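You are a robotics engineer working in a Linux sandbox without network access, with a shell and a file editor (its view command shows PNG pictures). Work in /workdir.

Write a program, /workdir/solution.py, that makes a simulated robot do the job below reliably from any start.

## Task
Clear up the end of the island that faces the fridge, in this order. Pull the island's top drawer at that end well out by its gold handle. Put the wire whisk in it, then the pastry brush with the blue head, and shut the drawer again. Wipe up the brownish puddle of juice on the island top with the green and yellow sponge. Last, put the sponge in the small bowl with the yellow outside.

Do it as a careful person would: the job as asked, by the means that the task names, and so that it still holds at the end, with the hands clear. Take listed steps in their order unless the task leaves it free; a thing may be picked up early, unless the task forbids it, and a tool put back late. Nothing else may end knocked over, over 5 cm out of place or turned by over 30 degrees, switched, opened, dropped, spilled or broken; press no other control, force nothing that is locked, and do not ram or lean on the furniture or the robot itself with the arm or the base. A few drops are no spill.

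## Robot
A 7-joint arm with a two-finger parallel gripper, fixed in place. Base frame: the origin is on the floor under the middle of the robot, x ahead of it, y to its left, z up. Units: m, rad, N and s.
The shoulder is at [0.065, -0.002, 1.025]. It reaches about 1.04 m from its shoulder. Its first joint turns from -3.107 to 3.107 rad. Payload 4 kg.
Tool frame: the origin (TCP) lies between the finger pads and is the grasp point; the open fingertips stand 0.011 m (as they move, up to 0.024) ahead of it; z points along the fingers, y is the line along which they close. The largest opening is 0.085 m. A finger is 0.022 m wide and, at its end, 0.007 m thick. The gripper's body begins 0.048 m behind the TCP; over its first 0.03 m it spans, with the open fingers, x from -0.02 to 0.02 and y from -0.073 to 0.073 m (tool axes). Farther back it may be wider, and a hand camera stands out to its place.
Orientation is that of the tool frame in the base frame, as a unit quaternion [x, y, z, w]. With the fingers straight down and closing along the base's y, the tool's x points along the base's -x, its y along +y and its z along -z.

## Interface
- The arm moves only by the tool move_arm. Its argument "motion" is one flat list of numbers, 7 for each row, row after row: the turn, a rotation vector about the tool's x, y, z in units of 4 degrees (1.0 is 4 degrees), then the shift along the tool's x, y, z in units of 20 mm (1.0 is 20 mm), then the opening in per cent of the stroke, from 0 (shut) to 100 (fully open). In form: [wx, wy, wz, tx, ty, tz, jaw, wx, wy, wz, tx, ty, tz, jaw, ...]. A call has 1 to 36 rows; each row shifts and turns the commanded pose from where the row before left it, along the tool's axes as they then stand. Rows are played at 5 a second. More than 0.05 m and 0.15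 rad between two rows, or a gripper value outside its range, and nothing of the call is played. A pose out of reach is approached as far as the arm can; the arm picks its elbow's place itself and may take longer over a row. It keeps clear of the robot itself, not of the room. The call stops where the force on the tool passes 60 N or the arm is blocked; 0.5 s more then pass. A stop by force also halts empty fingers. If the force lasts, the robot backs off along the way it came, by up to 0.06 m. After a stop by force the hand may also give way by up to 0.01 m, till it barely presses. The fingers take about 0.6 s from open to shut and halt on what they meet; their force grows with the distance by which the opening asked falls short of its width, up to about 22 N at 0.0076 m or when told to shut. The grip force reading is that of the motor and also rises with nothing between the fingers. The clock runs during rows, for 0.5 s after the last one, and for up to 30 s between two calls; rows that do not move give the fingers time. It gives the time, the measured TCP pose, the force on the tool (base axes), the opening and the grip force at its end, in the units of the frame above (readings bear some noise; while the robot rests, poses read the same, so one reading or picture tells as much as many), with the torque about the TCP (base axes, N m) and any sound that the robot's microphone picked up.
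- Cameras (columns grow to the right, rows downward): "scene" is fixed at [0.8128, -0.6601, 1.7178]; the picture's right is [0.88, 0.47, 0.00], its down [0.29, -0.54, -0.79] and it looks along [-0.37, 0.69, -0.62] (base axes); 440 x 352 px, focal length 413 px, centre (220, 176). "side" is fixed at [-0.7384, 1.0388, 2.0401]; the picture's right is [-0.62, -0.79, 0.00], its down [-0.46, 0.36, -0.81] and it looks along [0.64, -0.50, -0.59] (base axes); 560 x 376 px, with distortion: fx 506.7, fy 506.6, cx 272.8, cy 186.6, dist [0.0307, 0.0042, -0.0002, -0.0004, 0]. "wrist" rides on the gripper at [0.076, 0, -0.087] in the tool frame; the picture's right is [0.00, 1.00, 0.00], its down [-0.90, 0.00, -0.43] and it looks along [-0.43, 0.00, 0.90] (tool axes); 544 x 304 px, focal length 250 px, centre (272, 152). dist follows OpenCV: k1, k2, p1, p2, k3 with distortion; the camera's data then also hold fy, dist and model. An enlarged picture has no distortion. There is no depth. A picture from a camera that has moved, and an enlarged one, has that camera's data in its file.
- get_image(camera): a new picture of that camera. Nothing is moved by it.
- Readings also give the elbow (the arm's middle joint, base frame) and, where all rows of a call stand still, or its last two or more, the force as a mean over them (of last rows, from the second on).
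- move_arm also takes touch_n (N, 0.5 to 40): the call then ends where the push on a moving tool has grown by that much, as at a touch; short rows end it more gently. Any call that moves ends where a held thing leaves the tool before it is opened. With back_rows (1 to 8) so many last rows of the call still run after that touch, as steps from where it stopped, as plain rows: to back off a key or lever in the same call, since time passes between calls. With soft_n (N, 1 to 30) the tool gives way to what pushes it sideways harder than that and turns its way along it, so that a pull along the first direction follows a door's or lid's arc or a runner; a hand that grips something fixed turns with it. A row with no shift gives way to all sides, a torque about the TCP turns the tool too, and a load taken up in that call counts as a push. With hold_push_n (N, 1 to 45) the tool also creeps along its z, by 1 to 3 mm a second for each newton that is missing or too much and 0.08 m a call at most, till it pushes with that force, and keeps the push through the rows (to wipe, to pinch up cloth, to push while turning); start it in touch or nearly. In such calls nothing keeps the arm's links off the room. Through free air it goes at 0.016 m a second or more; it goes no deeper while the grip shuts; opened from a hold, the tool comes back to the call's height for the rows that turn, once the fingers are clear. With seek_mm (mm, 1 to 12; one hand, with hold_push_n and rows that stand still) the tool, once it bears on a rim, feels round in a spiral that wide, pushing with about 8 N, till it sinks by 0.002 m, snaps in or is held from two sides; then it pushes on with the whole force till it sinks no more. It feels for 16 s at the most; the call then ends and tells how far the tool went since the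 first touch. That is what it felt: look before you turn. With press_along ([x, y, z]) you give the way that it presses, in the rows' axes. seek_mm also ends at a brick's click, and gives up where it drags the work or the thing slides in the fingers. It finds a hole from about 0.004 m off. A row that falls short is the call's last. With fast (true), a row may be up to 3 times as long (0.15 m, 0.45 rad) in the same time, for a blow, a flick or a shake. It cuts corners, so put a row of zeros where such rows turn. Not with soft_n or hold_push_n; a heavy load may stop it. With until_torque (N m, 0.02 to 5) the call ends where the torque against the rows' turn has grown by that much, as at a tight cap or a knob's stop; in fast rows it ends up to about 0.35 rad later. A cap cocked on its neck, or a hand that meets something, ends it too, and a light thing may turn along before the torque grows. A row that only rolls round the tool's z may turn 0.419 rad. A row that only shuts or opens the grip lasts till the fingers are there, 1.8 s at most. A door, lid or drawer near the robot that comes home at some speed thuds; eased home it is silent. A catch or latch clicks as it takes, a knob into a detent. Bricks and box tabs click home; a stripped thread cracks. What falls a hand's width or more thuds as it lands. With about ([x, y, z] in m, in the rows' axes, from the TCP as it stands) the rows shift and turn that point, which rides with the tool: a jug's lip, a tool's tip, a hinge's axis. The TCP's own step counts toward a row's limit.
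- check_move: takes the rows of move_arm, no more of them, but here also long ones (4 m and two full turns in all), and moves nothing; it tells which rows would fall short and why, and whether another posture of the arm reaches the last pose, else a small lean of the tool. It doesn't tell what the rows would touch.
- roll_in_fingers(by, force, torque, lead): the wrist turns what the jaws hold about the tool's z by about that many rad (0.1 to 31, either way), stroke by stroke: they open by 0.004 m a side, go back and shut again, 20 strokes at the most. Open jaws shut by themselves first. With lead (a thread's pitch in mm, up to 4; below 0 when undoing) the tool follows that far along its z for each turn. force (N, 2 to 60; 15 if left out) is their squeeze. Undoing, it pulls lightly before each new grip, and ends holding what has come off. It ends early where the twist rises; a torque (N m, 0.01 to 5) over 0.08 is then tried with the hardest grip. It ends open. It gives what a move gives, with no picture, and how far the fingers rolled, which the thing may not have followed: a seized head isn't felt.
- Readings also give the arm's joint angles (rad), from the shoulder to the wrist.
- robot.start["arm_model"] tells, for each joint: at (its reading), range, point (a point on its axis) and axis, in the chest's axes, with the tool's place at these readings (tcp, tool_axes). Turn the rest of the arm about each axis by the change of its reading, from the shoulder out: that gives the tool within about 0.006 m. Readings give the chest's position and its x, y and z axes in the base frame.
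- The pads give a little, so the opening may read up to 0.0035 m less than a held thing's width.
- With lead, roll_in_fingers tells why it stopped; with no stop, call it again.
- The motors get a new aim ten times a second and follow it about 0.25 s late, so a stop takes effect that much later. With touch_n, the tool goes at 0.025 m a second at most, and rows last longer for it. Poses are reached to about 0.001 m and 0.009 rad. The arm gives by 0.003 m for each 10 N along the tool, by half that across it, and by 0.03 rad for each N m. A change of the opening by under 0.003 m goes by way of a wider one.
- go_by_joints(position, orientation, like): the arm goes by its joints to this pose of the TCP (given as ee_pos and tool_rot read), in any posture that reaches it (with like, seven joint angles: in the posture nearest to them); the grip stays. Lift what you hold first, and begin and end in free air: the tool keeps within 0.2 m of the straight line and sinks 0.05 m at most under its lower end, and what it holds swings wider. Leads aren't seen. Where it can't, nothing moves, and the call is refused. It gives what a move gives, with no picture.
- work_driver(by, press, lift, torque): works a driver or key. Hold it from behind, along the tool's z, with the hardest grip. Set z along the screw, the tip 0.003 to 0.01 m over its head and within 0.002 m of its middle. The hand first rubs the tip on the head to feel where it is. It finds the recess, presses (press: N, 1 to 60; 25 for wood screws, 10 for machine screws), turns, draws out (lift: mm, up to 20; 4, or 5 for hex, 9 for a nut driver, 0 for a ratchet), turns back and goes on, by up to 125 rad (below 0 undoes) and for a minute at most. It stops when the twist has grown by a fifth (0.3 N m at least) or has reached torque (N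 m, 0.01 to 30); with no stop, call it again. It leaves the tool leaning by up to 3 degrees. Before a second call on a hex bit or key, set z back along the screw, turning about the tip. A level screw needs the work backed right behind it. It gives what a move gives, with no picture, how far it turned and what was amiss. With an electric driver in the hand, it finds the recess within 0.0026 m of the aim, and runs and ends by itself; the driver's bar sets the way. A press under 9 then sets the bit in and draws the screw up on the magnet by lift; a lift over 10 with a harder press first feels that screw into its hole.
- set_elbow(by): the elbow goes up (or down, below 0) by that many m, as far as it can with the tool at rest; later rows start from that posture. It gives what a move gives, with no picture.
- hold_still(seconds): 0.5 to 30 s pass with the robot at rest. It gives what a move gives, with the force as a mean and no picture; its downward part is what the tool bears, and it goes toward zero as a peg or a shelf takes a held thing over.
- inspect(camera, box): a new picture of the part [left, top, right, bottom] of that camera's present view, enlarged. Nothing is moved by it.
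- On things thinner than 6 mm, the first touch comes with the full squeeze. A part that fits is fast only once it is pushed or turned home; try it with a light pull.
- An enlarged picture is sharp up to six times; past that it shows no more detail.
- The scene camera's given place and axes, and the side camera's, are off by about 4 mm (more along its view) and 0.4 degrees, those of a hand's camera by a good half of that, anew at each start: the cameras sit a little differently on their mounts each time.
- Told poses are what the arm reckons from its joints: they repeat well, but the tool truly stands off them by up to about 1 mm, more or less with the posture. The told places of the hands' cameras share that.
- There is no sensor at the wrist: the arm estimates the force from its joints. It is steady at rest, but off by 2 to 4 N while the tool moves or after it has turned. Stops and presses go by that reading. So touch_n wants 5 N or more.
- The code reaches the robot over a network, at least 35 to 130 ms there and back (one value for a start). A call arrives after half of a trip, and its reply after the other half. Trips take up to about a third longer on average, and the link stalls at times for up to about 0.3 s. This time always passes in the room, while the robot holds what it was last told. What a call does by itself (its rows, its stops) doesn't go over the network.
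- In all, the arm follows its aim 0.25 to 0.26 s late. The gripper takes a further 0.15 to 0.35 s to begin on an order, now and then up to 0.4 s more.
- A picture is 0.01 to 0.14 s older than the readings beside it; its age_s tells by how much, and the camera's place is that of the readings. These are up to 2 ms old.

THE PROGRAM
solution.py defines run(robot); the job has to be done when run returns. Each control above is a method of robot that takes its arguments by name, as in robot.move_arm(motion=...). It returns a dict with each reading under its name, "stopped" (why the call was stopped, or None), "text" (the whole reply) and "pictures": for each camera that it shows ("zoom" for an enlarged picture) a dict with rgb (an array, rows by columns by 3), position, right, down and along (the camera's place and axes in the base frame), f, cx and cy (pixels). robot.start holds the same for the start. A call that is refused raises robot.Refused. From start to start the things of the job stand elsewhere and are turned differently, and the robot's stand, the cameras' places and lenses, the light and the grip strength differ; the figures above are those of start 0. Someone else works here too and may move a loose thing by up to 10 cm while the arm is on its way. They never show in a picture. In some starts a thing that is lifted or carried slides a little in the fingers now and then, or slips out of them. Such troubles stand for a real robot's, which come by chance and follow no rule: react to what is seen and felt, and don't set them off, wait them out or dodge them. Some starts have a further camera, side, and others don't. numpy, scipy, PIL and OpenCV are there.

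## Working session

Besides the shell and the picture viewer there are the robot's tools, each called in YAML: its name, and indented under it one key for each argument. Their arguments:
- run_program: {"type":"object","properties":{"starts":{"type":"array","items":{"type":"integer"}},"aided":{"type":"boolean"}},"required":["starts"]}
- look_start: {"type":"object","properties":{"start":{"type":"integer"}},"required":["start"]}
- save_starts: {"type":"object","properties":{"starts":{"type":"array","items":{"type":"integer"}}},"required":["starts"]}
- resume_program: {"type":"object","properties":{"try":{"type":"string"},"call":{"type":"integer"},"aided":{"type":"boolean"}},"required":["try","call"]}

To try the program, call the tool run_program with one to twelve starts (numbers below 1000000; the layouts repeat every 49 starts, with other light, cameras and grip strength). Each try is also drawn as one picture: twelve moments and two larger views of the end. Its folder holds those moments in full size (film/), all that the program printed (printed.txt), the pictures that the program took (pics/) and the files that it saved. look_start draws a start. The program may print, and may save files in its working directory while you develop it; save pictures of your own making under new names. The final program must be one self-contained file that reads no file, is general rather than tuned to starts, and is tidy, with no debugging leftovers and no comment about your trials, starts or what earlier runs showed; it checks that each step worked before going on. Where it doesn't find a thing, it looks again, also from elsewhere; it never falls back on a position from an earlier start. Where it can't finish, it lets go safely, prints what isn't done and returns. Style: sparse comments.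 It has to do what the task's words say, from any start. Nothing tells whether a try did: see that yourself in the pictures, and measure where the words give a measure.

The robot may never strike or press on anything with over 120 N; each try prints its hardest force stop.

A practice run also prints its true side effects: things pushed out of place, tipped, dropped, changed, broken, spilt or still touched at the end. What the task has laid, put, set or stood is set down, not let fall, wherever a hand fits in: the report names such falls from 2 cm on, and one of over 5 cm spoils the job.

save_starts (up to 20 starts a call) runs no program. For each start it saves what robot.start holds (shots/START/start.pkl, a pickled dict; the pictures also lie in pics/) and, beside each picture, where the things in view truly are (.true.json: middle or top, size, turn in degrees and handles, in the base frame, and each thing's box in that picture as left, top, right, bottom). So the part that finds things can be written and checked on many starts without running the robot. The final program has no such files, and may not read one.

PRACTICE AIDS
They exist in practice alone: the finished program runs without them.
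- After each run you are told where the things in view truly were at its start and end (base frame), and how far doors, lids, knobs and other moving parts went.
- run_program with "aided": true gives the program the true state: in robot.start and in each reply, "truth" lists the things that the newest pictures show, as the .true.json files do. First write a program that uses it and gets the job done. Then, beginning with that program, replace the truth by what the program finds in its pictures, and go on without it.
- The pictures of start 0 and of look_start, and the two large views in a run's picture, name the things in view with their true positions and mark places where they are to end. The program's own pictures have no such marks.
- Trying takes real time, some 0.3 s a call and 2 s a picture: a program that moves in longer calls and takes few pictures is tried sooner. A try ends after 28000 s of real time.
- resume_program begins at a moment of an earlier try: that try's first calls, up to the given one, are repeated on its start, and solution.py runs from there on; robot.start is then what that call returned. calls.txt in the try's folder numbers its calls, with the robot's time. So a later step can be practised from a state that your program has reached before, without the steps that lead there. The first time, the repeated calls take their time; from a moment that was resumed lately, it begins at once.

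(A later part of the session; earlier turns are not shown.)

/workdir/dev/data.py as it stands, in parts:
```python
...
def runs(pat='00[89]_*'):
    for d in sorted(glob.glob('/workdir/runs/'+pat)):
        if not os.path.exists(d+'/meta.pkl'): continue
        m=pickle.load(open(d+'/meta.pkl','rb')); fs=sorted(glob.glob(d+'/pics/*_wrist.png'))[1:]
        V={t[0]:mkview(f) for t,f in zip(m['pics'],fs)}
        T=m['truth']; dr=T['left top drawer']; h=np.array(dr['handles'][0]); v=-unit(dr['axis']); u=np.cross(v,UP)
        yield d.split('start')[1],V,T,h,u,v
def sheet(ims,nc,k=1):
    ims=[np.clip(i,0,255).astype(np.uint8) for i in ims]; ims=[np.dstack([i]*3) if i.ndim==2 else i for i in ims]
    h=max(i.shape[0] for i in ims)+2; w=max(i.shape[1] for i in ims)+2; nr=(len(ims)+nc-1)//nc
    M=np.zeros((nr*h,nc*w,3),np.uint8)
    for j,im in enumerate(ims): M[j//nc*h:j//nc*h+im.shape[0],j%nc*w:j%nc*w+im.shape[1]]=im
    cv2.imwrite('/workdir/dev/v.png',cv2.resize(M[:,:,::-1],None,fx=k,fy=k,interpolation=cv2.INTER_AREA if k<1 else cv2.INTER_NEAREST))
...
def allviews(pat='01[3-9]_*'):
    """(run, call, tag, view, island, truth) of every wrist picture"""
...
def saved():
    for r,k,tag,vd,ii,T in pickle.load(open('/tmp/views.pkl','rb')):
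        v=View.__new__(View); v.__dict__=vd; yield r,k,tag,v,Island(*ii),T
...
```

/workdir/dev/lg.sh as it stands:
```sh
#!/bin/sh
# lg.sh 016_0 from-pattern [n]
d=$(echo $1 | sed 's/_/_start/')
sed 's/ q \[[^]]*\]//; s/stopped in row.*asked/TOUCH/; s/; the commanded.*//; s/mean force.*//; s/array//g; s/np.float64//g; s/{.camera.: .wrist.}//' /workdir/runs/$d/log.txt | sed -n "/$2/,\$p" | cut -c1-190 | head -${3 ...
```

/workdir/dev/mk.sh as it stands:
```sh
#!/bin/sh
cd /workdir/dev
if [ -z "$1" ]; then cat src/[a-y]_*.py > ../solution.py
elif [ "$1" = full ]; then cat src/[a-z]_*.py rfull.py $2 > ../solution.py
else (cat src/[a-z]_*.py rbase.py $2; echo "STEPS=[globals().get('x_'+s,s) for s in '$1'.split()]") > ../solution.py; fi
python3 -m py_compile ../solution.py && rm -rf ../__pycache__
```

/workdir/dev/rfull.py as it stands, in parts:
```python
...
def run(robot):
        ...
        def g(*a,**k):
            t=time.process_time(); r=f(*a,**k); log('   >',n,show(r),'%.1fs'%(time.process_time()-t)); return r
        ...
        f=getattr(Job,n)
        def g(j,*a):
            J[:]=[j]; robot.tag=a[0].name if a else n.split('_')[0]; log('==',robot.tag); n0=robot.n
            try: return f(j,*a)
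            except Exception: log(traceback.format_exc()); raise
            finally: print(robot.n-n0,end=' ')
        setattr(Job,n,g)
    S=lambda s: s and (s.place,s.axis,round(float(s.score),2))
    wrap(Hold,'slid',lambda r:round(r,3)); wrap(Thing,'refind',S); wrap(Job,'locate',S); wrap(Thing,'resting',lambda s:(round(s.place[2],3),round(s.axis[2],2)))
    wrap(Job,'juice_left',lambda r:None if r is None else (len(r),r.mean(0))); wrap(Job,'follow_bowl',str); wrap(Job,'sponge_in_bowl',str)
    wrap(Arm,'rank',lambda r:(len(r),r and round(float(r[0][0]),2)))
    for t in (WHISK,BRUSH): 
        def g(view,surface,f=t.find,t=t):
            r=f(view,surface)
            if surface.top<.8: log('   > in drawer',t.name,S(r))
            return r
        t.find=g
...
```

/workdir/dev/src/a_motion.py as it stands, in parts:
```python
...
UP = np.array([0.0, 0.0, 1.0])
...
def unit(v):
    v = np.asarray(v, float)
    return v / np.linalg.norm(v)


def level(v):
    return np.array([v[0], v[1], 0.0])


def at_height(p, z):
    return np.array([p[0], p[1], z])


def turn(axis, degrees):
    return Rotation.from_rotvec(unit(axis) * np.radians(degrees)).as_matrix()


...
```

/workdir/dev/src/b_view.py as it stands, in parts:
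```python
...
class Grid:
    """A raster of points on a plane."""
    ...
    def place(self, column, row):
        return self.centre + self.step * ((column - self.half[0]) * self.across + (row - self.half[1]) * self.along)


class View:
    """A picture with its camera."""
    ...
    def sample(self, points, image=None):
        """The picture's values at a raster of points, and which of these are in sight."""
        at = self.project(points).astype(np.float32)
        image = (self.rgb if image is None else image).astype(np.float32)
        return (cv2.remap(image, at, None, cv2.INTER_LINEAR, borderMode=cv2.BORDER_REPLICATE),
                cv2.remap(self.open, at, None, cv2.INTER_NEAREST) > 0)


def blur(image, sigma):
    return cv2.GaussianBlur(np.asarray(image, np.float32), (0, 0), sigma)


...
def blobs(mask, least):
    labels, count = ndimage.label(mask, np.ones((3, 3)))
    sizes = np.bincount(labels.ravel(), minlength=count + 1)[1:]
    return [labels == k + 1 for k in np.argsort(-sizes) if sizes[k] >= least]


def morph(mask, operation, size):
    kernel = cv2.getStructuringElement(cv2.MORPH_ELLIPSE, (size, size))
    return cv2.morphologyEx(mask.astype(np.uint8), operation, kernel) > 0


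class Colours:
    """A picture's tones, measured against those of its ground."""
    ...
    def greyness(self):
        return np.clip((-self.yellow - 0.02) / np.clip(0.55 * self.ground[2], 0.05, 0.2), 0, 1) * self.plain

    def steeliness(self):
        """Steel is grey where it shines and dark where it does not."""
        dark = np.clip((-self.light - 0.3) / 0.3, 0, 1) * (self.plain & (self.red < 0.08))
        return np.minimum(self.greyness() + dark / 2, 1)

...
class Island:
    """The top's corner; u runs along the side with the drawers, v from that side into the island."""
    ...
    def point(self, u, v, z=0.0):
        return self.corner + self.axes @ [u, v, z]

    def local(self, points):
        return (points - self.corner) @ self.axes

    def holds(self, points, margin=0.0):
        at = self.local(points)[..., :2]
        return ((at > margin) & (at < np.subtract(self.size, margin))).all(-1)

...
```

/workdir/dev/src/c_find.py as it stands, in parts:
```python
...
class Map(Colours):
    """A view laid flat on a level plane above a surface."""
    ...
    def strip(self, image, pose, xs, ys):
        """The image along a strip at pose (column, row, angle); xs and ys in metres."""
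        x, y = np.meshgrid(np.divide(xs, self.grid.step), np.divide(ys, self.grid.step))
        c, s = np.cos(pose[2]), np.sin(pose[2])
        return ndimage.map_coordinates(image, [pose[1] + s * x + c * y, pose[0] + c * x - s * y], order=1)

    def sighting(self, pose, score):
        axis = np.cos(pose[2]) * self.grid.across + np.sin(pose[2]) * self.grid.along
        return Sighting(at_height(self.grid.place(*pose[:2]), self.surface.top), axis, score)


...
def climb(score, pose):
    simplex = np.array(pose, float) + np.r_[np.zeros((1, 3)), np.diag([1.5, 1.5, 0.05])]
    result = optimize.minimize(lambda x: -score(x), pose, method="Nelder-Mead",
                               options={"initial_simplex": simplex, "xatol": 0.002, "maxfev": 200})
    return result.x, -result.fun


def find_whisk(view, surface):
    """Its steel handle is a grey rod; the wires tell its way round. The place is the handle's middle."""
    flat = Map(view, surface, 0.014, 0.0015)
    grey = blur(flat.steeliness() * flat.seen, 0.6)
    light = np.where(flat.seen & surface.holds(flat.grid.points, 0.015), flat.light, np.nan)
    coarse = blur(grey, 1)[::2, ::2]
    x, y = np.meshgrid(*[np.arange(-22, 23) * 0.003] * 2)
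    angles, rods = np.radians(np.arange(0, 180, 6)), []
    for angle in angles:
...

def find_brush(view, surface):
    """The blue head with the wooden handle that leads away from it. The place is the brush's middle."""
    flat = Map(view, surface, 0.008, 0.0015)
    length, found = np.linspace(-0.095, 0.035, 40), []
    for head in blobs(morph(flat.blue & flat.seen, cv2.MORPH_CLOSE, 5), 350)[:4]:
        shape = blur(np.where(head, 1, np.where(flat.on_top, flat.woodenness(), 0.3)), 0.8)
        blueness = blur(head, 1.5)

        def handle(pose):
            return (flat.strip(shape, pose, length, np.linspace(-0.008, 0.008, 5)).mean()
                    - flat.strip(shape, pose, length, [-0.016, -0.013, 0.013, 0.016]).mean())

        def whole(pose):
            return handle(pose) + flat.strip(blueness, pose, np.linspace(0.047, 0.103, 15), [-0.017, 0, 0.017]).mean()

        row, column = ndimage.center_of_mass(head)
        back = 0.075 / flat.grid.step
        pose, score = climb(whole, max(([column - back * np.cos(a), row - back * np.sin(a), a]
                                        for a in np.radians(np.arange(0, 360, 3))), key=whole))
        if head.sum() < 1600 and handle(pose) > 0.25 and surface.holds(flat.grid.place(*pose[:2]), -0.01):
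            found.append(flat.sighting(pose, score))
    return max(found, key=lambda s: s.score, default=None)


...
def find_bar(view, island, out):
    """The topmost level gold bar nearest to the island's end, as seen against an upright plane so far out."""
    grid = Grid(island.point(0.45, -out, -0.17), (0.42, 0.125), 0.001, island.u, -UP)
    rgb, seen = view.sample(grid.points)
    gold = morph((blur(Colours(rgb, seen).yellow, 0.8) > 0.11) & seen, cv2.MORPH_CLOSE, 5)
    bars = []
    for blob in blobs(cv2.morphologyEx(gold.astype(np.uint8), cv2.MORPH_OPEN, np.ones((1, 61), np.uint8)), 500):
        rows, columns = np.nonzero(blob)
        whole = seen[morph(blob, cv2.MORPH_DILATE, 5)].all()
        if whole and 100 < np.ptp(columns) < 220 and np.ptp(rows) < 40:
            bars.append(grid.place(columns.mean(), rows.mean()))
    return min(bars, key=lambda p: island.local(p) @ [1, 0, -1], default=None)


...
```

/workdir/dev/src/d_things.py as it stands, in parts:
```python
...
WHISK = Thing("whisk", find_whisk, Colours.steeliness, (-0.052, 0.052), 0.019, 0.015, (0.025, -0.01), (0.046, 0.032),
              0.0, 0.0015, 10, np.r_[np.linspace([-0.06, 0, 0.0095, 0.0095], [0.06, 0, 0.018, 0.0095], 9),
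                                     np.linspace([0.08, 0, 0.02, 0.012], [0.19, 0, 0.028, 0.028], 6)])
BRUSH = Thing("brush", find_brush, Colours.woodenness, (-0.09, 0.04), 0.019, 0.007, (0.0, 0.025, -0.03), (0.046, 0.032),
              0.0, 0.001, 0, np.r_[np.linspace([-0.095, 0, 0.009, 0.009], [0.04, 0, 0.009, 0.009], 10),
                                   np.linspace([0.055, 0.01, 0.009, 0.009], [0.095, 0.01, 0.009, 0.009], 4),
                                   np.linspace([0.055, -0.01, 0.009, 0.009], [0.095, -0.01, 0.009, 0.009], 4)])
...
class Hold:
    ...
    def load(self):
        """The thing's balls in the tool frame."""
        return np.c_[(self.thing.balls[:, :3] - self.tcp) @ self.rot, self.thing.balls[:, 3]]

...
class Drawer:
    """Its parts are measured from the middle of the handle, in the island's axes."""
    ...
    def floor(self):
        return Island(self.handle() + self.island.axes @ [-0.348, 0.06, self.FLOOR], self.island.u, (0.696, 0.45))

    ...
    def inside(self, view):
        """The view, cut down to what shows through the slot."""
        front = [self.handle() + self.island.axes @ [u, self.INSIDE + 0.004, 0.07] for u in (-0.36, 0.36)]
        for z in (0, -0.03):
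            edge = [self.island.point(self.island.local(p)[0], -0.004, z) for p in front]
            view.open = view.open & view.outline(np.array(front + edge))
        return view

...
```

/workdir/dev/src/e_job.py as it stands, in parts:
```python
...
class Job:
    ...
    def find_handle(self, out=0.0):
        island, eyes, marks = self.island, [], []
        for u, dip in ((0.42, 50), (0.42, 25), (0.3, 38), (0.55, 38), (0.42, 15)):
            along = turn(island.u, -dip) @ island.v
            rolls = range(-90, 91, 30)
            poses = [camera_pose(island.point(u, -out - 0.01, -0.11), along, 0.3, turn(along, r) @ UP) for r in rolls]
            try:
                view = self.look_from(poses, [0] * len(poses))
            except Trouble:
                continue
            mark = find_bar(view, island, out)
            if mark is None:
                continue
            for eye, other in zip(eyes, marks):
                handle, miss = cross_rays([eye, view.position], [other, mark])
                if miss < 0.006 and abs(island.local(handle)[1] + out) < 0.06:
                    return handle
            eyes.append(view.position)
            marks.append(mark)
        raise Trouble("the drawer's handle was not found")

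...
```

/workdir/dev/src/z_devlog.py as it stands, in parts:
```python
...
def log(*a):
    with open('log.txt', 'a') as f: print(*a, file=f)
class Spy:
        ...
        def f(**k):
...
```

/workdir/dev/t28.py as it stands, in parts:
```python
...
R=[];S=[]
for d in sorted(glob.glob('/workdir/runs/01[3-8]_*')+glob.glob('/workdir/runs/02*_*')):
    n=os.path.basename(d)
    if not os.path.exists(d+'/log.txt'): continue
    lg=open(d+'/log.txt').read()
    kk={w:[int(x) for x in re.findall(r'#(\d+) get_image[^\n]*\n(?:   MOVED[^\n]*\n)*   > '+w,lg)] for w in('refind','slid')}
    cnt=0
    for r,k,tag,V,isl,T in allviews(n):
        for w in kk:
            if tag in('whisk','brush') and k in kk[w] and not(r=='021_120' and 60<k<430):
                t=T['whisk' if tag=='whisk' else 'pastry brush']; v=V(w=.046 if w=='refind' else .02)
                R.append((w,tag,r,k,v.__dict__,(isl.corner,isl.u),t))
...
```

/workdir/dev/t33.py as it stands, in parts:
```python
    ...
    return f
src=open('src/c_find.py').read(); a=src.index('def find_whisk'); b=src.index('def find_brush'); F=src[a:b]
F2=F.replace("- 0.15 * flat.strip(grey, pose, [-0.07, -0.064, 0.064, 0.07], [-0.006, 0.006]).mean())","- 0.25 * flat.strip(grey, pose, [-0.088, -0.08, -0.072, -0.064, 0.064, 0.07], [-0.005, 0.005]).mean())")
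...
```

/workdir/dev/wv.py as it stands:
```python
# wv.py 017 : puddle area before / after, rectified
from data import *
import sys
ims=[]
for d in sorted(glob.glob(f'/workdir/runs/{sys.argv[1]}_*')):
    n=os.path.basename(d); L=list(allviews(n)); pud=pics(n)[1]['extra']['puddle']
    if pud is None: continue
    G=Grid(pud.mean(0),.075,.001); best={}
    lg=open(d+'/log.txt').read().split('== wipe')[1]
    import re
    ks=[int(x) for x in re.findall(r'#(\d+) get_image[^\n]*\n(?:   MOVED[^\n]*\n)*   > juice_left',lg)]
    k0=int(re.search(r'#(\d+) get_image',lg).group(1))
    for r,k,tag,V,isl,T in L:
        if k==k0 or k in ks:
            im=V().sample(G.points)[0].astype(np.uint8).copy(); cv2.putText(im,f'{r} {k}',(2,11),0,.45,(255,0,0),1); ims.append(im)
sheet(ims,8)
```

View /workdir/dev/v.png

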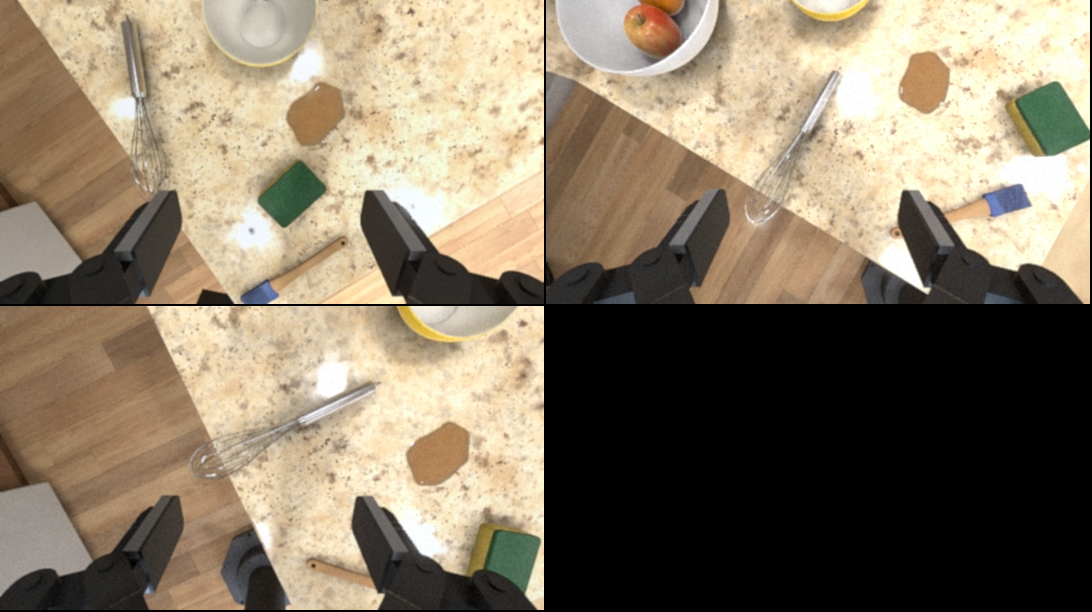

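```bash
cd /workdir/dev; cp src/c_find.py /tmp/c_find_old.py; python3 - <<'E'
p='src/c_find.py'; s=open(p).read()
a=s.index('def find_whisk'); b=s.index('def find_brush')
s=s[:a]+'''def whisk_along(flat, steel, light, pose):
    """Slide a whisk along this line; gives its score there, how well handle and wires show, and its pose."""
    step = flat.grid.step
    xs, shifts = np.arange(-0.2, 0.26, step), np.arange(-0.066, 0.0661, step)
    left, middle, right = (flat.strip(steel, pose, xs, ys).mean(0)
                           for ys in ([-0.015, -0.012], np.linspace(-0.008, 0.008, 7), [0.012, 0.015]))
    rod = middle - np.minimum(left, right)
    patch = flat.strip(light, pose, xs, np.arange(-0.021, 0.0211, step))
    across, along = (np.nan_to_num(np.abs(ndimage.convolve(patch, kernel))).mean(0)
                     for kernel in (np.outer([1, -2, 1], [0.2] * 5), np.outer([0.2] * 5, [1, -2, 1])))

    def mean(profile, start, end):
        window = (xs > shifts[:, None] + start) & (xs < shifts[:, None] + end)
        return window @ profile / window.sum(1)

    def lines(start, end):
        return mean(across - along, start, end) / (mean(across + along, start, end) + 0.02)

    handle, wires = mean(rod, -0.058, 0.058), lines(0.075, 0.19)
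    butt = mean(rod, -0.058, -0.04) - mean(rod, -0.082, -0.064) - np.maximum(lines(-0.12, -0.075), 0)
    k = (handle + wires + butt / 2).argmax()
    shifted = pose + shifts[k] / step * np.array([np.cos(pose[2]), np.sin(pose[2]), 0])
    return handle[k] + wires[k] + butt[k] / 2, handle[k], wires[k], shifted


def find_whisk(view, surface):
    """Its handle is a steel rod; the wires tell its way round. The place is the handle's middle."""
    flat = Map(view, surface, 0.014, 0.0015)
    steel = blur(flat.steeliness() * flat.seen, 0.6)
    light = np.where(flat.seen & surface.holds(flat.grid.points, 0.015), flat.light, np.nan)
    coarse = blur(steel, 1)[::2, ::2]
    x, y = np.meshgrid(*[np.arange(-22, 23) * 0.003] * 2)
    angles, rods = np.radians(np.arange(0, 180, 6)), []
    for angle in angles:
        along, across = x * np.cos(angle) + y * np.sin(angle), y * np.cos(angle) - x * np.sin(angle)
        band = ((np.abs(along) < 0.055) & (np.abs(across) < 0.007)).astype(np.float32)
        middle = cv2.filter2D(coarse, -1, band / band.sum())
        aside = np.round([7 * np.cos(angle), -7 * np.sin(angle)]).astype(int)
        rods.append(middle - np.maximum(np.roll(middle, aside, (0, 1)), np.roll(middle, -aside, (0, 1))))
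    fit = np.max(rods, 0) * np.isfinite(light[::2, ::2])
    length = np.linspace(-0.054, 0.054, 37)

    def rod(pose):
        return (flat.strip(steel, pose, length, np.linspace(-0.008, 0.008, 7)).mean()
                - flat.strip(steel, pose, length, [-0.015, -0.012, 0.012, 0.015]).mean())

    found = []
    for _ in range(4):
        row, column = np.unravel_index(fit.argmax(), fit.shape)
        if fit[row, column] < 0.25:
            break
        line, _ = climb(rod, [2 * column, 2 * row, angles[np.argmax([r[row, column] for r in rods])]])
        score, handle, wires, pose = max((whisk_along(flat, steel, light, line + [0, 0, half]) for half in (0, np.pi)),
                                         key=lambda match: match[0])
        in_sight = flat.strip(flat.seen.astype(float), pose, np.linspace(-0.065, 0.14, 20), [-0.015, 0.015]).mean()
        if handle > 0.3 and wires > 0.22 and in_sight > 0.9:
            found.append(flat.sighting(pose, score))
        cv2.circle(fit, (int(column), int(row)), 14, 0, -1)
    return max(found, key=lambda s: s.score, default=None)


'''+s[b:]
open(p,'w').write(s)
E
cat > t19.py <<'E'
from data import *
from multiprocessing import Pool
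cv2.setNumThreads(1)
src=open('src/c_find.py').read(); a=src.index('def find_whisk'); b=src.index('def find_brush')
exec(src[a:b].replace("        if handle > 0.3","""        if in_sight>.9 and handle>.2:
            xs,ys=np.arange(-.09,.23,.0015),np.arange(-.036,.0361,.0015)
            C.append((flat.sighting(pose,score),handle,wires,np.dstack([flat.strip(flat.rgb[...,c],pose,xs,ys) for c in range(3)])))
        if handle > 0.3"""))
D=list(saved())
def one(i):
    global C
    r,k,tag,v,isl,T=D[i]; C=[]; find_whisk(v,isl); t=T['whisk']; a=turn(UP,t['yaw'])@[1,0,0]; h=np.array(t['centre'])-a*.076
    on=t['centre'][2]>.9 and t['centre'][2]<.945
    rgb,seen=v.sample(np.array([[at_height(h,.925)+a*x for x in np.linspace(-.07,.2,20)]]))
    return (r,k,on and seen.all()),[(r,k,np.linalg.norm(level(s.place-h)) if on and s.axis@a>.98 else 1,s.score,hh,w,p) for s,hh,w,p in C]
with Pool(2) as P: R=P.map(one,range(len(D)),8)
pickle.dump(R,open('/tmp/wh.pkl','wb'))
E
cat > t20.py <<'E'
from data import *
R=pickle.load(open('/tmp/wh.pkl','rb')); B=[(h,max([c for c in cs if c[4]>.3 and c[5]>.22],key=lambda c:c[3],default=None)) for h,cs in R]
P=[c for h,c in B if c and c[2]<.012]; N=[c for h,c in B if c and c[2]>=.012]
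print(len(P),len(N),'fully visible',sum(h[2] for h,_ in R),'missed',[h[:2] for h,c in B if h[2] and not(c and c[2]<.012)])
print('pos',np.percentile([c[2:6] for c in P],[0,2,5,50,95],axis=0).T.round(3).tolist())
N.sort(key=lambda c:-c[3]); P.sort(key=lambda c:c[3]); ims=[]
for c in N[:20]+P[:8]:
    im=cv2.resize(c[6],None,fx=1.3,fy=1.3).astype(np.uint8); cv2.putText(im,f'{c[0]} {c[1]} {c[2]:.3f} {c[3]:.2f} {c[4]:.2f} {c[5]:.2f}',(2,11),0,.45,(255,0,0),1); ims.append(im)
sheet(ims,4)
E
time python3 t19.py; python3 t20.py
```

```text
Still running in the background as job /tmp/bash_jobs.1000/2309ebfda4fb (pid 6593).
```

View /workdir/dev/v.png

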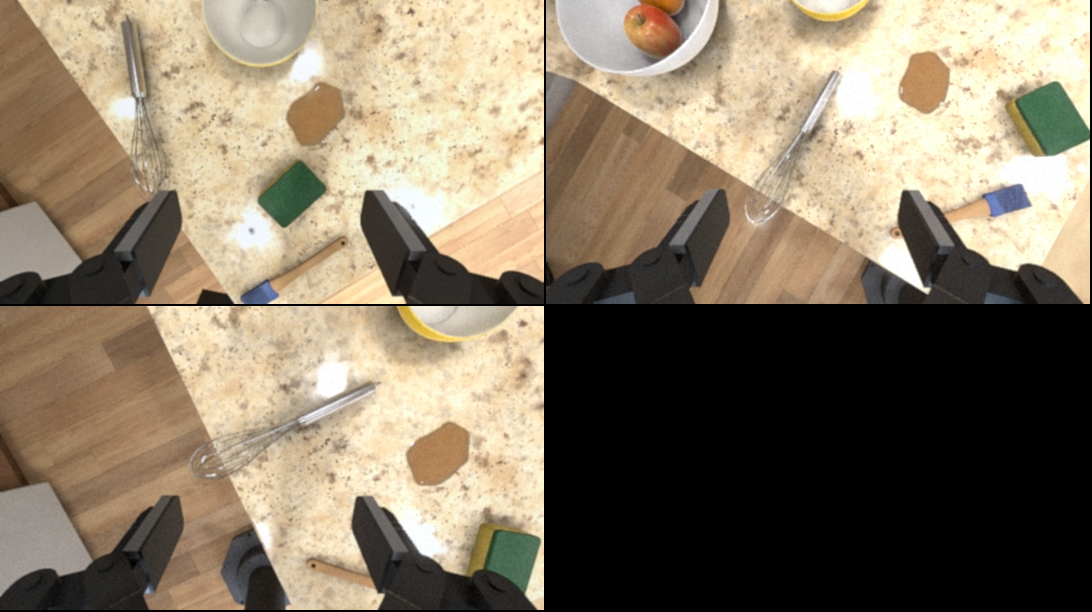

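```bash
cat /tmp/bash_jobs.1000/2309ebfda4fb/stdout
```

```text
145 67 fully visible 102 missed [('014_11', 58)]
pos [[0.001, 0.001, 0.001, 0.004, 0.008], [1.164, 1.299, 1.376, 1.586, 1.798], [0.554, 0.6, 0.642, 0.749, 0.842], [0.298, 0.336, 0.35, 0.49, 0.633]]
```

View /workdir/dev/v.png

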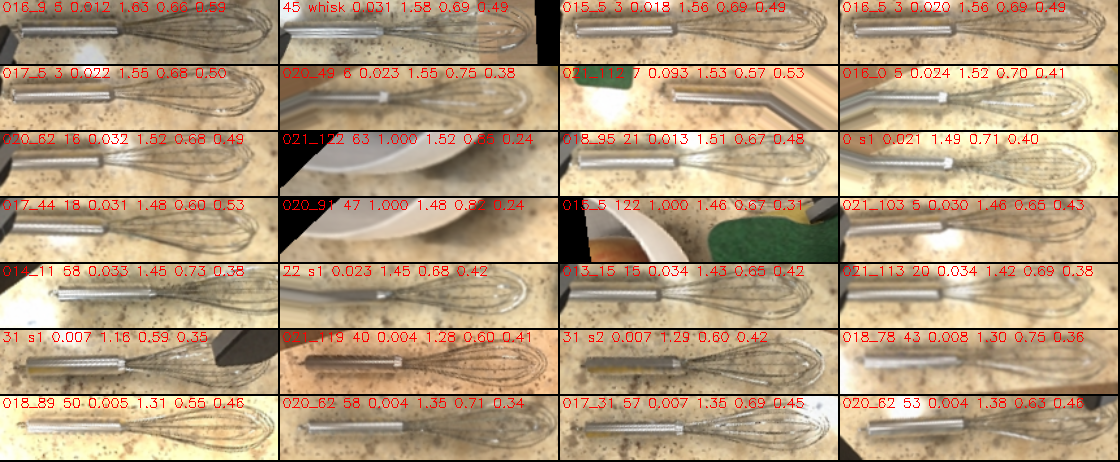

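```bash
cd /workdir/dev; python3 - <<'E'
p='src/c_find.py'; s=open(p).read()
s=s.replace('''    handle, wires = mean(rod, -0.058, 0.058), lines(0.075, 0.19)
''','''    handle, wires = mean(middle - np.maximum(left, right), -0.058, 0.058), lines(0.075, 0.19)
''').replace('''    k = (handle + wires + butt / 2).argmax()
    shifted = pose + shifts[k] / step * np.array([np.cos(pose[2]), np.sin(pose[2]), 0])
    return handle[k] + wires[k] + butt[k] / 2, handle[k], wires[k], shifted
''','''    score = mean(rod, -0.058, 0.058) + wires + butt / 2
    k = score.argmax()
    return score[k], handle[k], wires[k], pose + shifts[k] / step * np.array([np.cos(pose[2]), np.sin(pose[2]), 0])
''').replace('''        in_sight = flat.strip(flat.seen.astype(float), pose, np.linspace(-0.065, 0.14, 20), [-0.015, 0.015]).mean()
        if handle > 0.3 and wires > 0.22 and in_sight > 0.9:''','''        in_sight = flat.strip(flat.seen.astype(float), pose, np.linspace(-0.085, 0.13, 40), [-0.01, 0.01]).min()
        if handle > 0.3 and wires > 0.22 and in_sight > 0.9:''')
open(p,'w').write(s)
E
cp /tmp/wh.pkl /tmp/wh0.pkl; sed -i "s|^D=list(saved())|D=[d for d,(h,cs) in zip(saved(),pickle.load(open('/tmp/wh0.pkl','rb'))) if h[2] or any(c[5]>.22 for c in cs)]|; s/handle>.2:/handle>.1:/" t19.py; sed -i 's/c\[4\]>.3/c[4]>.2/' t20.py; time python3 t19.py; python3 t20.py
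```

```text
119 3 fully visible 102 missed [('013_7', 3), ('014_11', 58), ('018_75', 6), ('020_62', 53), ('021_109', 44), ('11', 's2'), ('22', 'whisk')]
pos [[0.001, 0.001, 0.001, 0.003, 0.006], [1.277, 1.304, 1.376, 1.577, 1.767], [0.29, 0.42, 0.477, 0.66, 0.772], [0.298, 0.334, 0.345, 0.484, 0.637]]
real	2m21.803s
user	4m23.354s
sys	0m4.098s
```

View /workdir/dev/v.png

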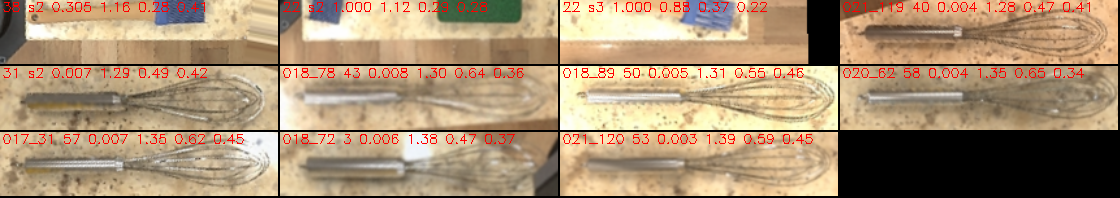

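```bash
cd /workdir/dev; sed -i 's/if handle > 0.3 and wires > 0.22 and in_sight > 0.9:/if handle > 0.3 and wires > 0.22 and score > 1.05 and in_sight > 0.9:/' src/c_find.py; sed -i "s/wrap(Hold,'slid',lambda r:round(r,3)); //" rfull.py; cat > t34.py <<'E'
from data import *
import re,sys
ims=[];S={'whisk':[],'brush':[]}
for d in sorted(glob.glob('/workdir/runs/01[78]_*')+glob.glob('/workdir/runs/02*_*')):
    n=os.path.basename(d); lg=open(d+'/log.txt').read()
    ks=[int(x) for x in re.findall(r'#(\d+) get_image[^\n]*\n(?:   MOVED[^\n]*\n)*   > in drawer',lg)]
    for r,k,tag,V,isl,T in allviews(n):
        if k in ks:
            dr=Drawer(isl,np.array(T['left top drawer']['handles'][0])); v=dr.inside(V())
            for th,t in ((WHISK,T['whisk']),(BRUSH,T['pastry brush'])):
                s=th.find(v,dr.floor()); inside=.7<t['centre'][2]<.8
                if inside and s: S[th.name].append(s.score)
                if inside!=bool(s) and (tag==th.name or s): print(r,k,tag,th.name,inside,s and s.score); ims.append(v.rgb*(.5+.5*v.open[...,None]))
for n in S: print(n,len(S[n]),np.percentile(S[n],[0,5,50]))
if ims: sheet(ims[:6],3,.7)
E
python3 t34.py
```

```text
020_65 64 whisk whisk True None
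020_97 62 whisk whisk True None
021_109 64 whisk whisk True None
whisk 53 [1.062 1.122 1.509]
brush 32 [0.824 1.078 1.184]
```

View /workdir/dev/v.png

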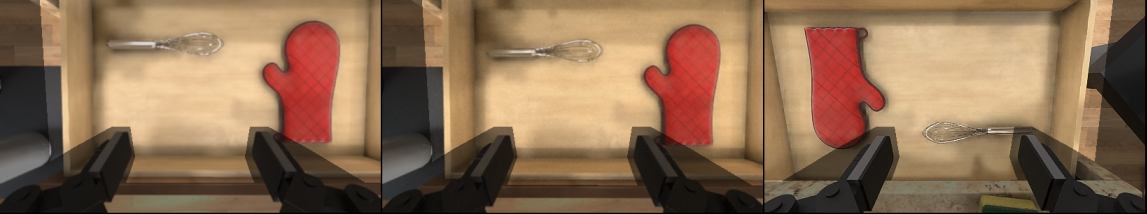

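```bash
cd /workdir/dev; cat > t35.py <<'E'
from data import *
import data
w0=whisk_along
def w(flat,steel,light,pose):
    r=w0(flat,steel,light,pose); print('  ',np.round(r[:3],2),end=''); return r
data.whisk_along=w
for n,kk in (('020_start65',64),('020_start97',62)):
    for r,k,tag,V,isl,T in allviews(n):
        if k==kk:
            dr=Drawer(isl,np.array(T['left top drawer']['handles'][0])); v=dr.inside(V()); print(r,find_whisk(v,dr.floor()))
            t=T['whisk'];a=turn(UP,t['yaw'])@[1,0,0]; p=np.array(t['centre'])-a*.078; f=Map(v,dr.floor(),.014,.001,p,.3)
            pose=[*f.grid.half,np.arctan2(a@isl.v,a@isl.u)]; xs=np.linspace(-.05,.05,40); ys=np.arange(-18,19,3)*1e-3
            print(np.round(f.ground,2),*[(f.strip(x,pose,xs,ys).mean(1)*100).round().astype(int) for x in (f.light,f.yellow,f.greyness(),f.steeliness())])
E
python3 t35.py
```

```text
   [1.04 0.55 0.3 ]   [0.94 0.54 0.08]   [1.04 0.55 0.3 ]   [0.94 0.54 0.08]   [1.04 0.55 0.3 ]   [0.94 0.54 0.08]   [ 0.75 -0.14  0.33]   [1.01 0.24 0.44]020_65 None
[5.19 0.16 0.25] [-55 -57 -43 -36 -33 -12   0 -11 -38 -48 -48 -46 -41] [  0   1   0  -4 -12 -18 -18 -14  -5   2   3   3   3] [ 1  0  0 13 71 95 87 64 38  1  0  0  0] [38 42 22 24 77 96 88 72 59 28 27 25 20]
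   [1.04 0.45 0.37]   [0.65 0.47 0.04]   [0.93 0.03 0.36]   [0.94 0.18 0.48]   [1.04 0.45 0.37]   [0.65 0.47 0.04]   [0.88 0.29 0.4 ]   [0.59 0.12 0.4 ]020_97 None
[5.17 0.18 0.3 ] [-57 -64 -46 -37 -43 -18  -4 -21 -53 -51 -46 -45 -44] [  1   3   1  -3 -10 -19 -17 -10   1   3   2   2   3] [ 2  1  0  7 51 91 78 53  5  0  0  0  0] [38 42 27 20 74 96 83 62 44 32 26 25 24]
```

```bash
cd /workdir/dev; sed -i 's/score > 1.05 and in_sight/score > 0.95 and in_sight/' src/c_find.py; python3 t34.py; python3 wv.py 021; ./mk.sh full; ./lg.sh 021_105 '== open' 100 | grep -v "rank\|follow_bowl" | sed -n '1,/== brush/p' | cut -c1-75 | sed 's/ F .*//' | awk '{printf "%s | ",$0}' | sed 's/  */ /g' | cut -c1-3000
```

```text
021_109 64 whisk whisk True None
whisk 57 [0.98  1.042 1.497]
brush 32 [0.824 1.078 1.184]
== open | #22 58.6 move 15 [0.5823, 0.3281, 1.0372] | #23 60.2 go_b 0 [0.5814, 0.3277, 1.0377] | #24 61.6 move 4 [0.5275, 0.2752, 0.9585] | #25 63.1 go_b 0 [0.5271, 0.2755, 0.9583] | #26 64.5 move 4 [0.5109, 0.2128, 0.92] | #27 65.8 go_b 0 [0.5106, 0.2143, 0.92] | #28 get_image | #29 68.5 move 8 [0.4888, 0.1801, 0.8467] | #30 get_image | #31 71.1 move 8 [0.3752, 0.2142, 0.8732] | #32 73.1 go_b 0 [0.3757, 0.2132, 0.8723] | #33 75.4 move 8 [0.4113, 0.1963, 0.8901] | #34 77.4 go_b 0 [0.4125, 0.1959, 0.889] | #35 get_image | #36 80.0 move 8 [0.4563, 0.2086, 0.843] | #37 82.0 go_b 0 [0.4572, 0.2082, 0.843] | #38 84.2 move 8 [0.6195, 0.1956, 0.8895] | #39 86.4 go_b 0 [0.6198, 0.1962, 0.8888] | #40 get_image | #41 89.1 move 8 [0.4728, 0.1793, 0.8294] | #42 get_image | #43 91.9 move 8 [0.5186, 0.291, 0.826] | #44 92.9 move 2 [0.5176, 0.3321, 0.8074] | #45 94.9 move 7 {'touch_n': 8} [0.5197, 0.3636, 0.7954] | #46 96.6 move 2 [0.5196, 0.3643, 0.7974] | #47 104.0 move 34 {'touch_n': 18}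 [0.5198, 0.1981, 0.7975] | #48 107.6 move 20 {'touch_n': 7} [0.5195, 0.182, 0.7974] | #49 108.4 move 1 [0.5195, 0.1821, 0.7974] | #50 110.2 move 2 [0.5195, 0.182, 0.7973] | #51 111.3 move 2 [0.518, 0.1377, 0.8169] | #52 115.4 move 12 [0.5611, 0.1994, 0.9628] | #53 117.0 move 5 [0.5298, 0.2548, 1.0796] | #54 get_image | == whisk | #55 120.0 move 10 [0.417, 0.512, 1.0931] | #56 121.6 go_b 0 [0.4155, 0.5116, 1.0947] | #57 124.6 move 12 [0.154, 0.7158, 1.1476] | #58 126.2 go_b 0 [0.154, 0.717, 1.1487] | #59 get_image | > locate (([0.1709, 0.7404, 0.9098]), ([-0.0441, 0.999 , -0. ]), 1.1 | > resting ((0.91), (0.0)) 0.0s | #60 133.9 move 5 [0.1695, 0.7584, 1.0161] | #61 135.9 go_b 0 [0.171, 0.7591, 1.0167] | #62 get_image | > refind (([0.1693, 0.7404, 0.9098]), ([0.0017, 1. , 0. ]), 0.62) | #63 137.2 move 2 [0.169, 0.7592, 0.976] | #64 139.4 move 8 {'touch_n': 8} [0.169, 0.7589, 0.9362] | MOVED 65 whisk [0.167 0.82 0.937] by [-3. 0. 0.] in tool [54. -2. 28. | #65 140.8 move 2 [0.1687, 0.7592, 0.9366] | #66 get_image | > slid -0.014 0.0s | MOVED 67 whisk [0.166 0.817 0.937] by [-1. -3. 0.] in tool [30. -4. 67. | #67 142.4 move 4 [0.1704, 0.7593, 0.9824] | !! Slipped the whisk slipped out | #68 143.3 move 2 [0.1708, 0.7597, 0.9877] | #69 145.8 move 8 [0.1573, 0.7123, 1.1459] | #70 get_image | > locate (([0.1664, 0.7381, 0.9098]), ([0.021 , 0.9998, 0. ]), 1.11) | > resting ((0.91), (0.0)) 0.0s | #71 154.1 move 5 [0.1665, 0.7573, 1.0186] | #72 155.7 go_b 0 [0.1673, 0.7568, 1.0166] | #73 get_image | > refind (([0.1654, 0.7381, 0.9098]), ([0.0071, 1. , 0. ]), 0.62) | #74 157.0 move 2 [0.1659, 0.757, 0.9767] | #75 159.5 move 9 {'touch_n': 8} [0.1658, 0.7567, 0.9365] | #76 160.9 move 2 [0.1659, 0.7566, 0.9367] | #77 get_image | > slid -0.004 0.0s | MOVED 78 whisk [0.165 0.817 0.983]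 by [ 0. 0. 46.] in tool [53. -1. 28. | #78 162.5 move 4 [0.1659, 0.7569, 0.9829] | MOVED 79 whisk [0.327 0.324 0.982] by [ 162. -493. -1.] in tool [52. - | #79 167.1 move 20 [0.3861, 0.3238, 0.9824] | #80 get_
```

View /workdir/dev/v.png

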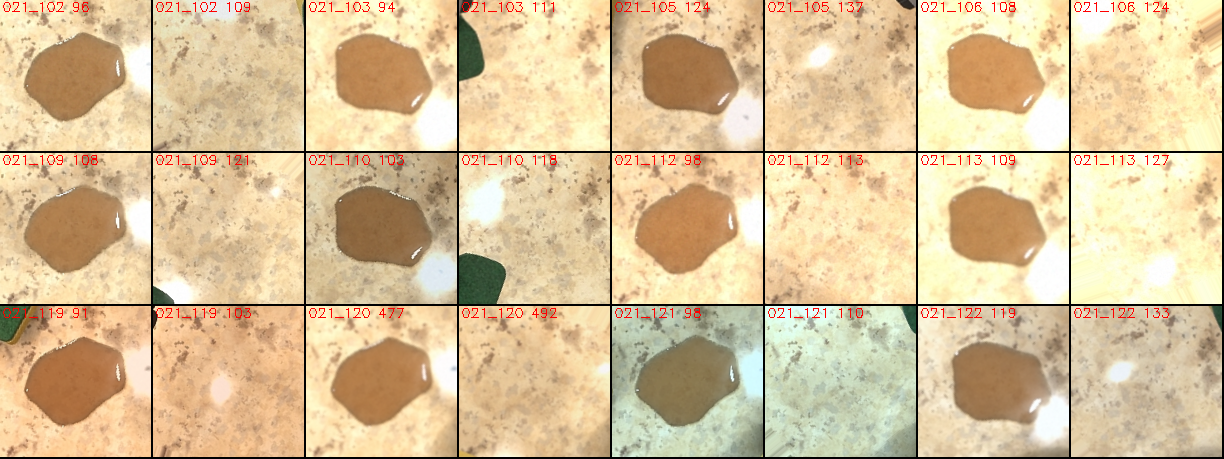

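```bash
cd /workdir/dev; cat > t36.py <<'E'
from data import *
import sys
if not os.path.exists('/tmp/bar.pkl') or len(sys.argv)>1:
    R=[]
    for pat in ('01[3-9]_*','02*_*'):
        for r,k,tag,V,isl,T in allviews(pat):
            h=np.array(T['left top drawer']['handles'][0])
            if tag=='open' and isl.local(h)[1]>-.02: R.append((r,k,V().__dict__,(isl.corner,isl.u),h))
    pickle.dump(R,open('/tmp/bar.pkl','wb'))
ims=[];E=[]
for r,k,vd,ii,h in pickle.load(open('/tmp/bar.pkl','rb')):
    v=View.__new__(View); v.__dict__=vd; isl=Island(*ii); m=find_bar(v,isl,0)
    e=np.nan if m is None else np.linalg.norm(np.cross(h-v.position,unit(m-v.position)))*1e3; E.append(e)
    if not e<5:
        print(r,k,round(e,1),end=' | '); g=Grid(isl.point(0.45,0,-0.17),(0.42,0.125),.001,isl.u,-UP); rgb,seen=v.sample(g.points); C=Colours(rgb,seen)
        ims+=[x[10:130,260:540] for x in (rgb,np.clip(C.yellow*700+60,0,255))]
print(len(E),np.nanpercentile(E,[50,90,100]))
if ims: sheet(ims[:24],4)
E
python3 t36.py
```

```text
013_7 20 181.3 | 013_7 27 nan | 014_9 23 140.9 | 017_44 25 179.3 | 018_72 19 5.3 | 018_72 21 9.2 | 018_78 25 7.5 | 018_84 28 5.1 | 020_90 24 6.8 | 021_105 28 185.9 | 021_105 35 nan | 021_105 40 nan | 021_120 24 6.1 | 021_122 24 5.5 | 021_122 27 5.7 | 116 [  1.329   4.895 185.874]
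```

View /workdir/dev/v.png

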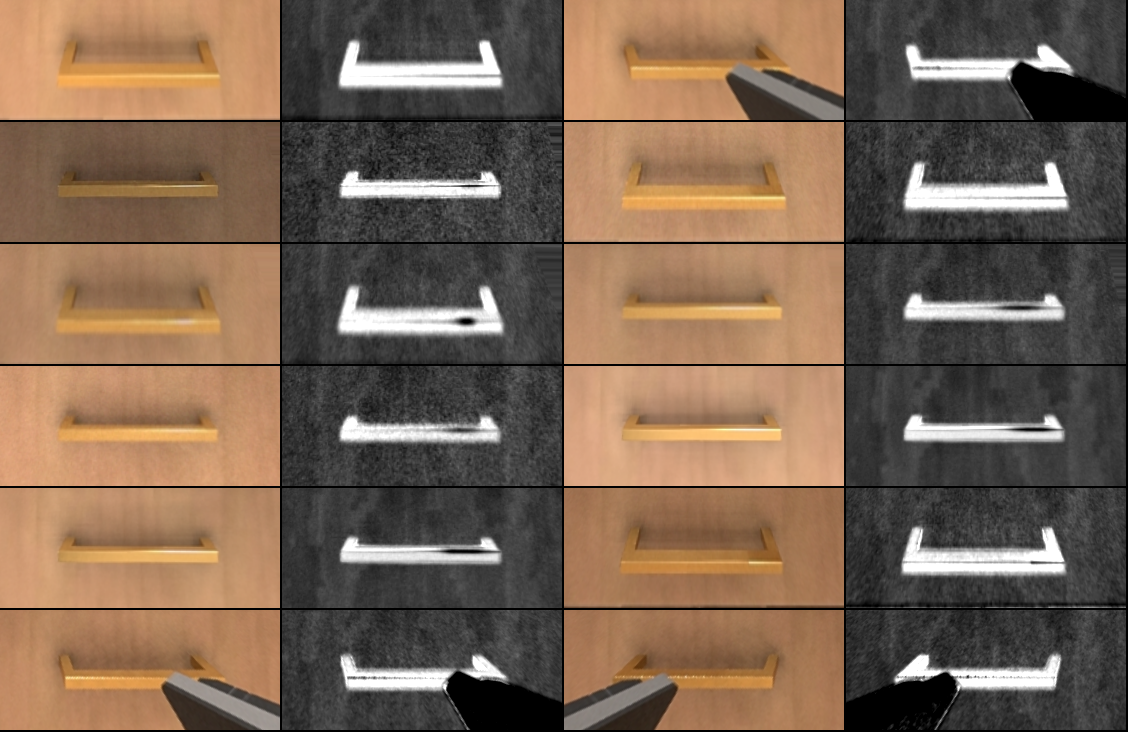

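```bash
cd /workdir/dev; cat > t37.py <<'E'
from data import *
P=[]
for r,k,vd,ii,h in pickle.load(open('/tmp/bar.pkl','rb')):
    v=View.__new__(View); v.__dict__=vd; island=Island(*ii)
    grid = Grid(island.point(0.45, 0, -0.17), (0.42, 0.125), 0.001, island.u, -UP)
    rgb, seen = v.sample(grid.points); y=blur(Colours(rgb, seen).yellow, 0.8)
    gold = morph((y > 0.11) & seen, cv2.MORPH_CLOSE, 5)
    for blob in blobs(cv2.morphologyEx(gold.astype(np.uint8), cv2.MORPH_OPEN, np.ones((1, 61), np.uint8)), 500):
        rows, columns = np.nonzero(blob)
        if seen[morph(blob, cv2.MORPH_DILATE, 5)].all() and 100 < np.ptp(columns) < 220 and np.ptp(rows) < 40:
            m=grid.place(columns.mean(), rows.mean()); f=[np.median(y[blob]),np.ptp(columns),blob.sum()/np.ptp(columns)]
            if np.linalg.norm(m-h)<.04: P.append(f)
            else: print(r,k,island.local(m).round(3),np.round(f,2))
print(np.percentile(P,[0,5,50,100],axis=0).round(2).T)
E
python3 t37.py
```

```text
013_7 20 [ 0.168 -0.    -0.179] [  0.24 216.     4.38]
014_9 23 [ 0.258 -0.    -0.189] [  0.18 214.     3.7 ]
014_9 26 [ 0.509 -0.    -0.185] [  0.18 169.     3.76]
017_44 25 [ 0.174  0.    -0.178] [  0.19 204.     2.86]
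018_82 24 [ 0.52  0.   -0.18] [  0.22 173.     3.08]
021_105 28 [ 0.155  0.    -0.177] [  0.19 182.     3.69]
[[  0.22   0.23   0.26   0.32]
 [157.   159.   162.   167.  ]
 [ 13.81  15.51  19.63  26.12]]
```

```bash
cd /workdir/dev; python3 - <<'E'
p='src/c_find.py'; s=open(p).read()
s=s.replace('''        if whole and 100 < np.ptp(columns) < 220 and np.ptp(rows) < 40:
            bars.append(grid.place(columns.mean(), rows.mean()))''','''        if whole and 100 < np.ptp(columns) < 220 and 9 < len(rows) / np.ptp(columns) < 35:
            bars.append(grid.place((columns.min() + columns.max()) / 2, rows.mean()))''')
open(p,'w').write(s)
p='src/e_job.py'; s=open(p).read()
s=s.replace('''        for u, dip in ((0.42, 50), (0.42, 25), (0.3, 38), (0.55, 38), (0.42, 15)):
''','''        for u, dip in ((0.42, 50), (0.42, 25), (0.42, 42), (0.28, 18), (0.56, 46), (0.42, 22)):
            u = island.local(marks[-1])[0] if marks else u
''').replace("if miss < 0.006 and abs(island.local(handle)[1] + out) < 0.06:","if miss < 0.006 and abs(island.local(handle)[1] + out) < 0.06 < np.linalg.norm(eye - view.position):")
open(p,'w').write(s)
E
python3 t36.py; ./mk.sh full; python3 -c "
ok=[5,7,15,34,35,40,43,4,22,23,28,29,31,36,47,44,46,21,33,38,41,8,9,11,12,14,16,24,26,30,42,48]
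print([s for s in range(123,260) if s%49 in ok])"
```

```text
013_7 27 nan | 021_105 35 nan | 021_105 40 nan | 116 [1.206 2.167 4.212]
[124, 126, 127, 128, 129, 131, 132, 133, 134, 136, 138, 139, 140, 141, 142, 144, 145, 146, 151, 152, 154, 155, 156, 158, 159, 161, 162, 163, 168, 169, 170, 171, 173, 175, 176, 177, 178, 180, 181, 182, 183, 185, 187, 188, 189, 190, 191, 193, 194, 195, 200, 201, 203, 204, 205, 207, 208, 210, 211, 212, 217, 218, 219, 220, 222, 224, 225, 226, 227, 229, 230, 231, 232, 234, 236, 237, 238, 239, 240, 242, 243, 244, 249, 250, 252, 253, 254, 256, 257, 259]
```

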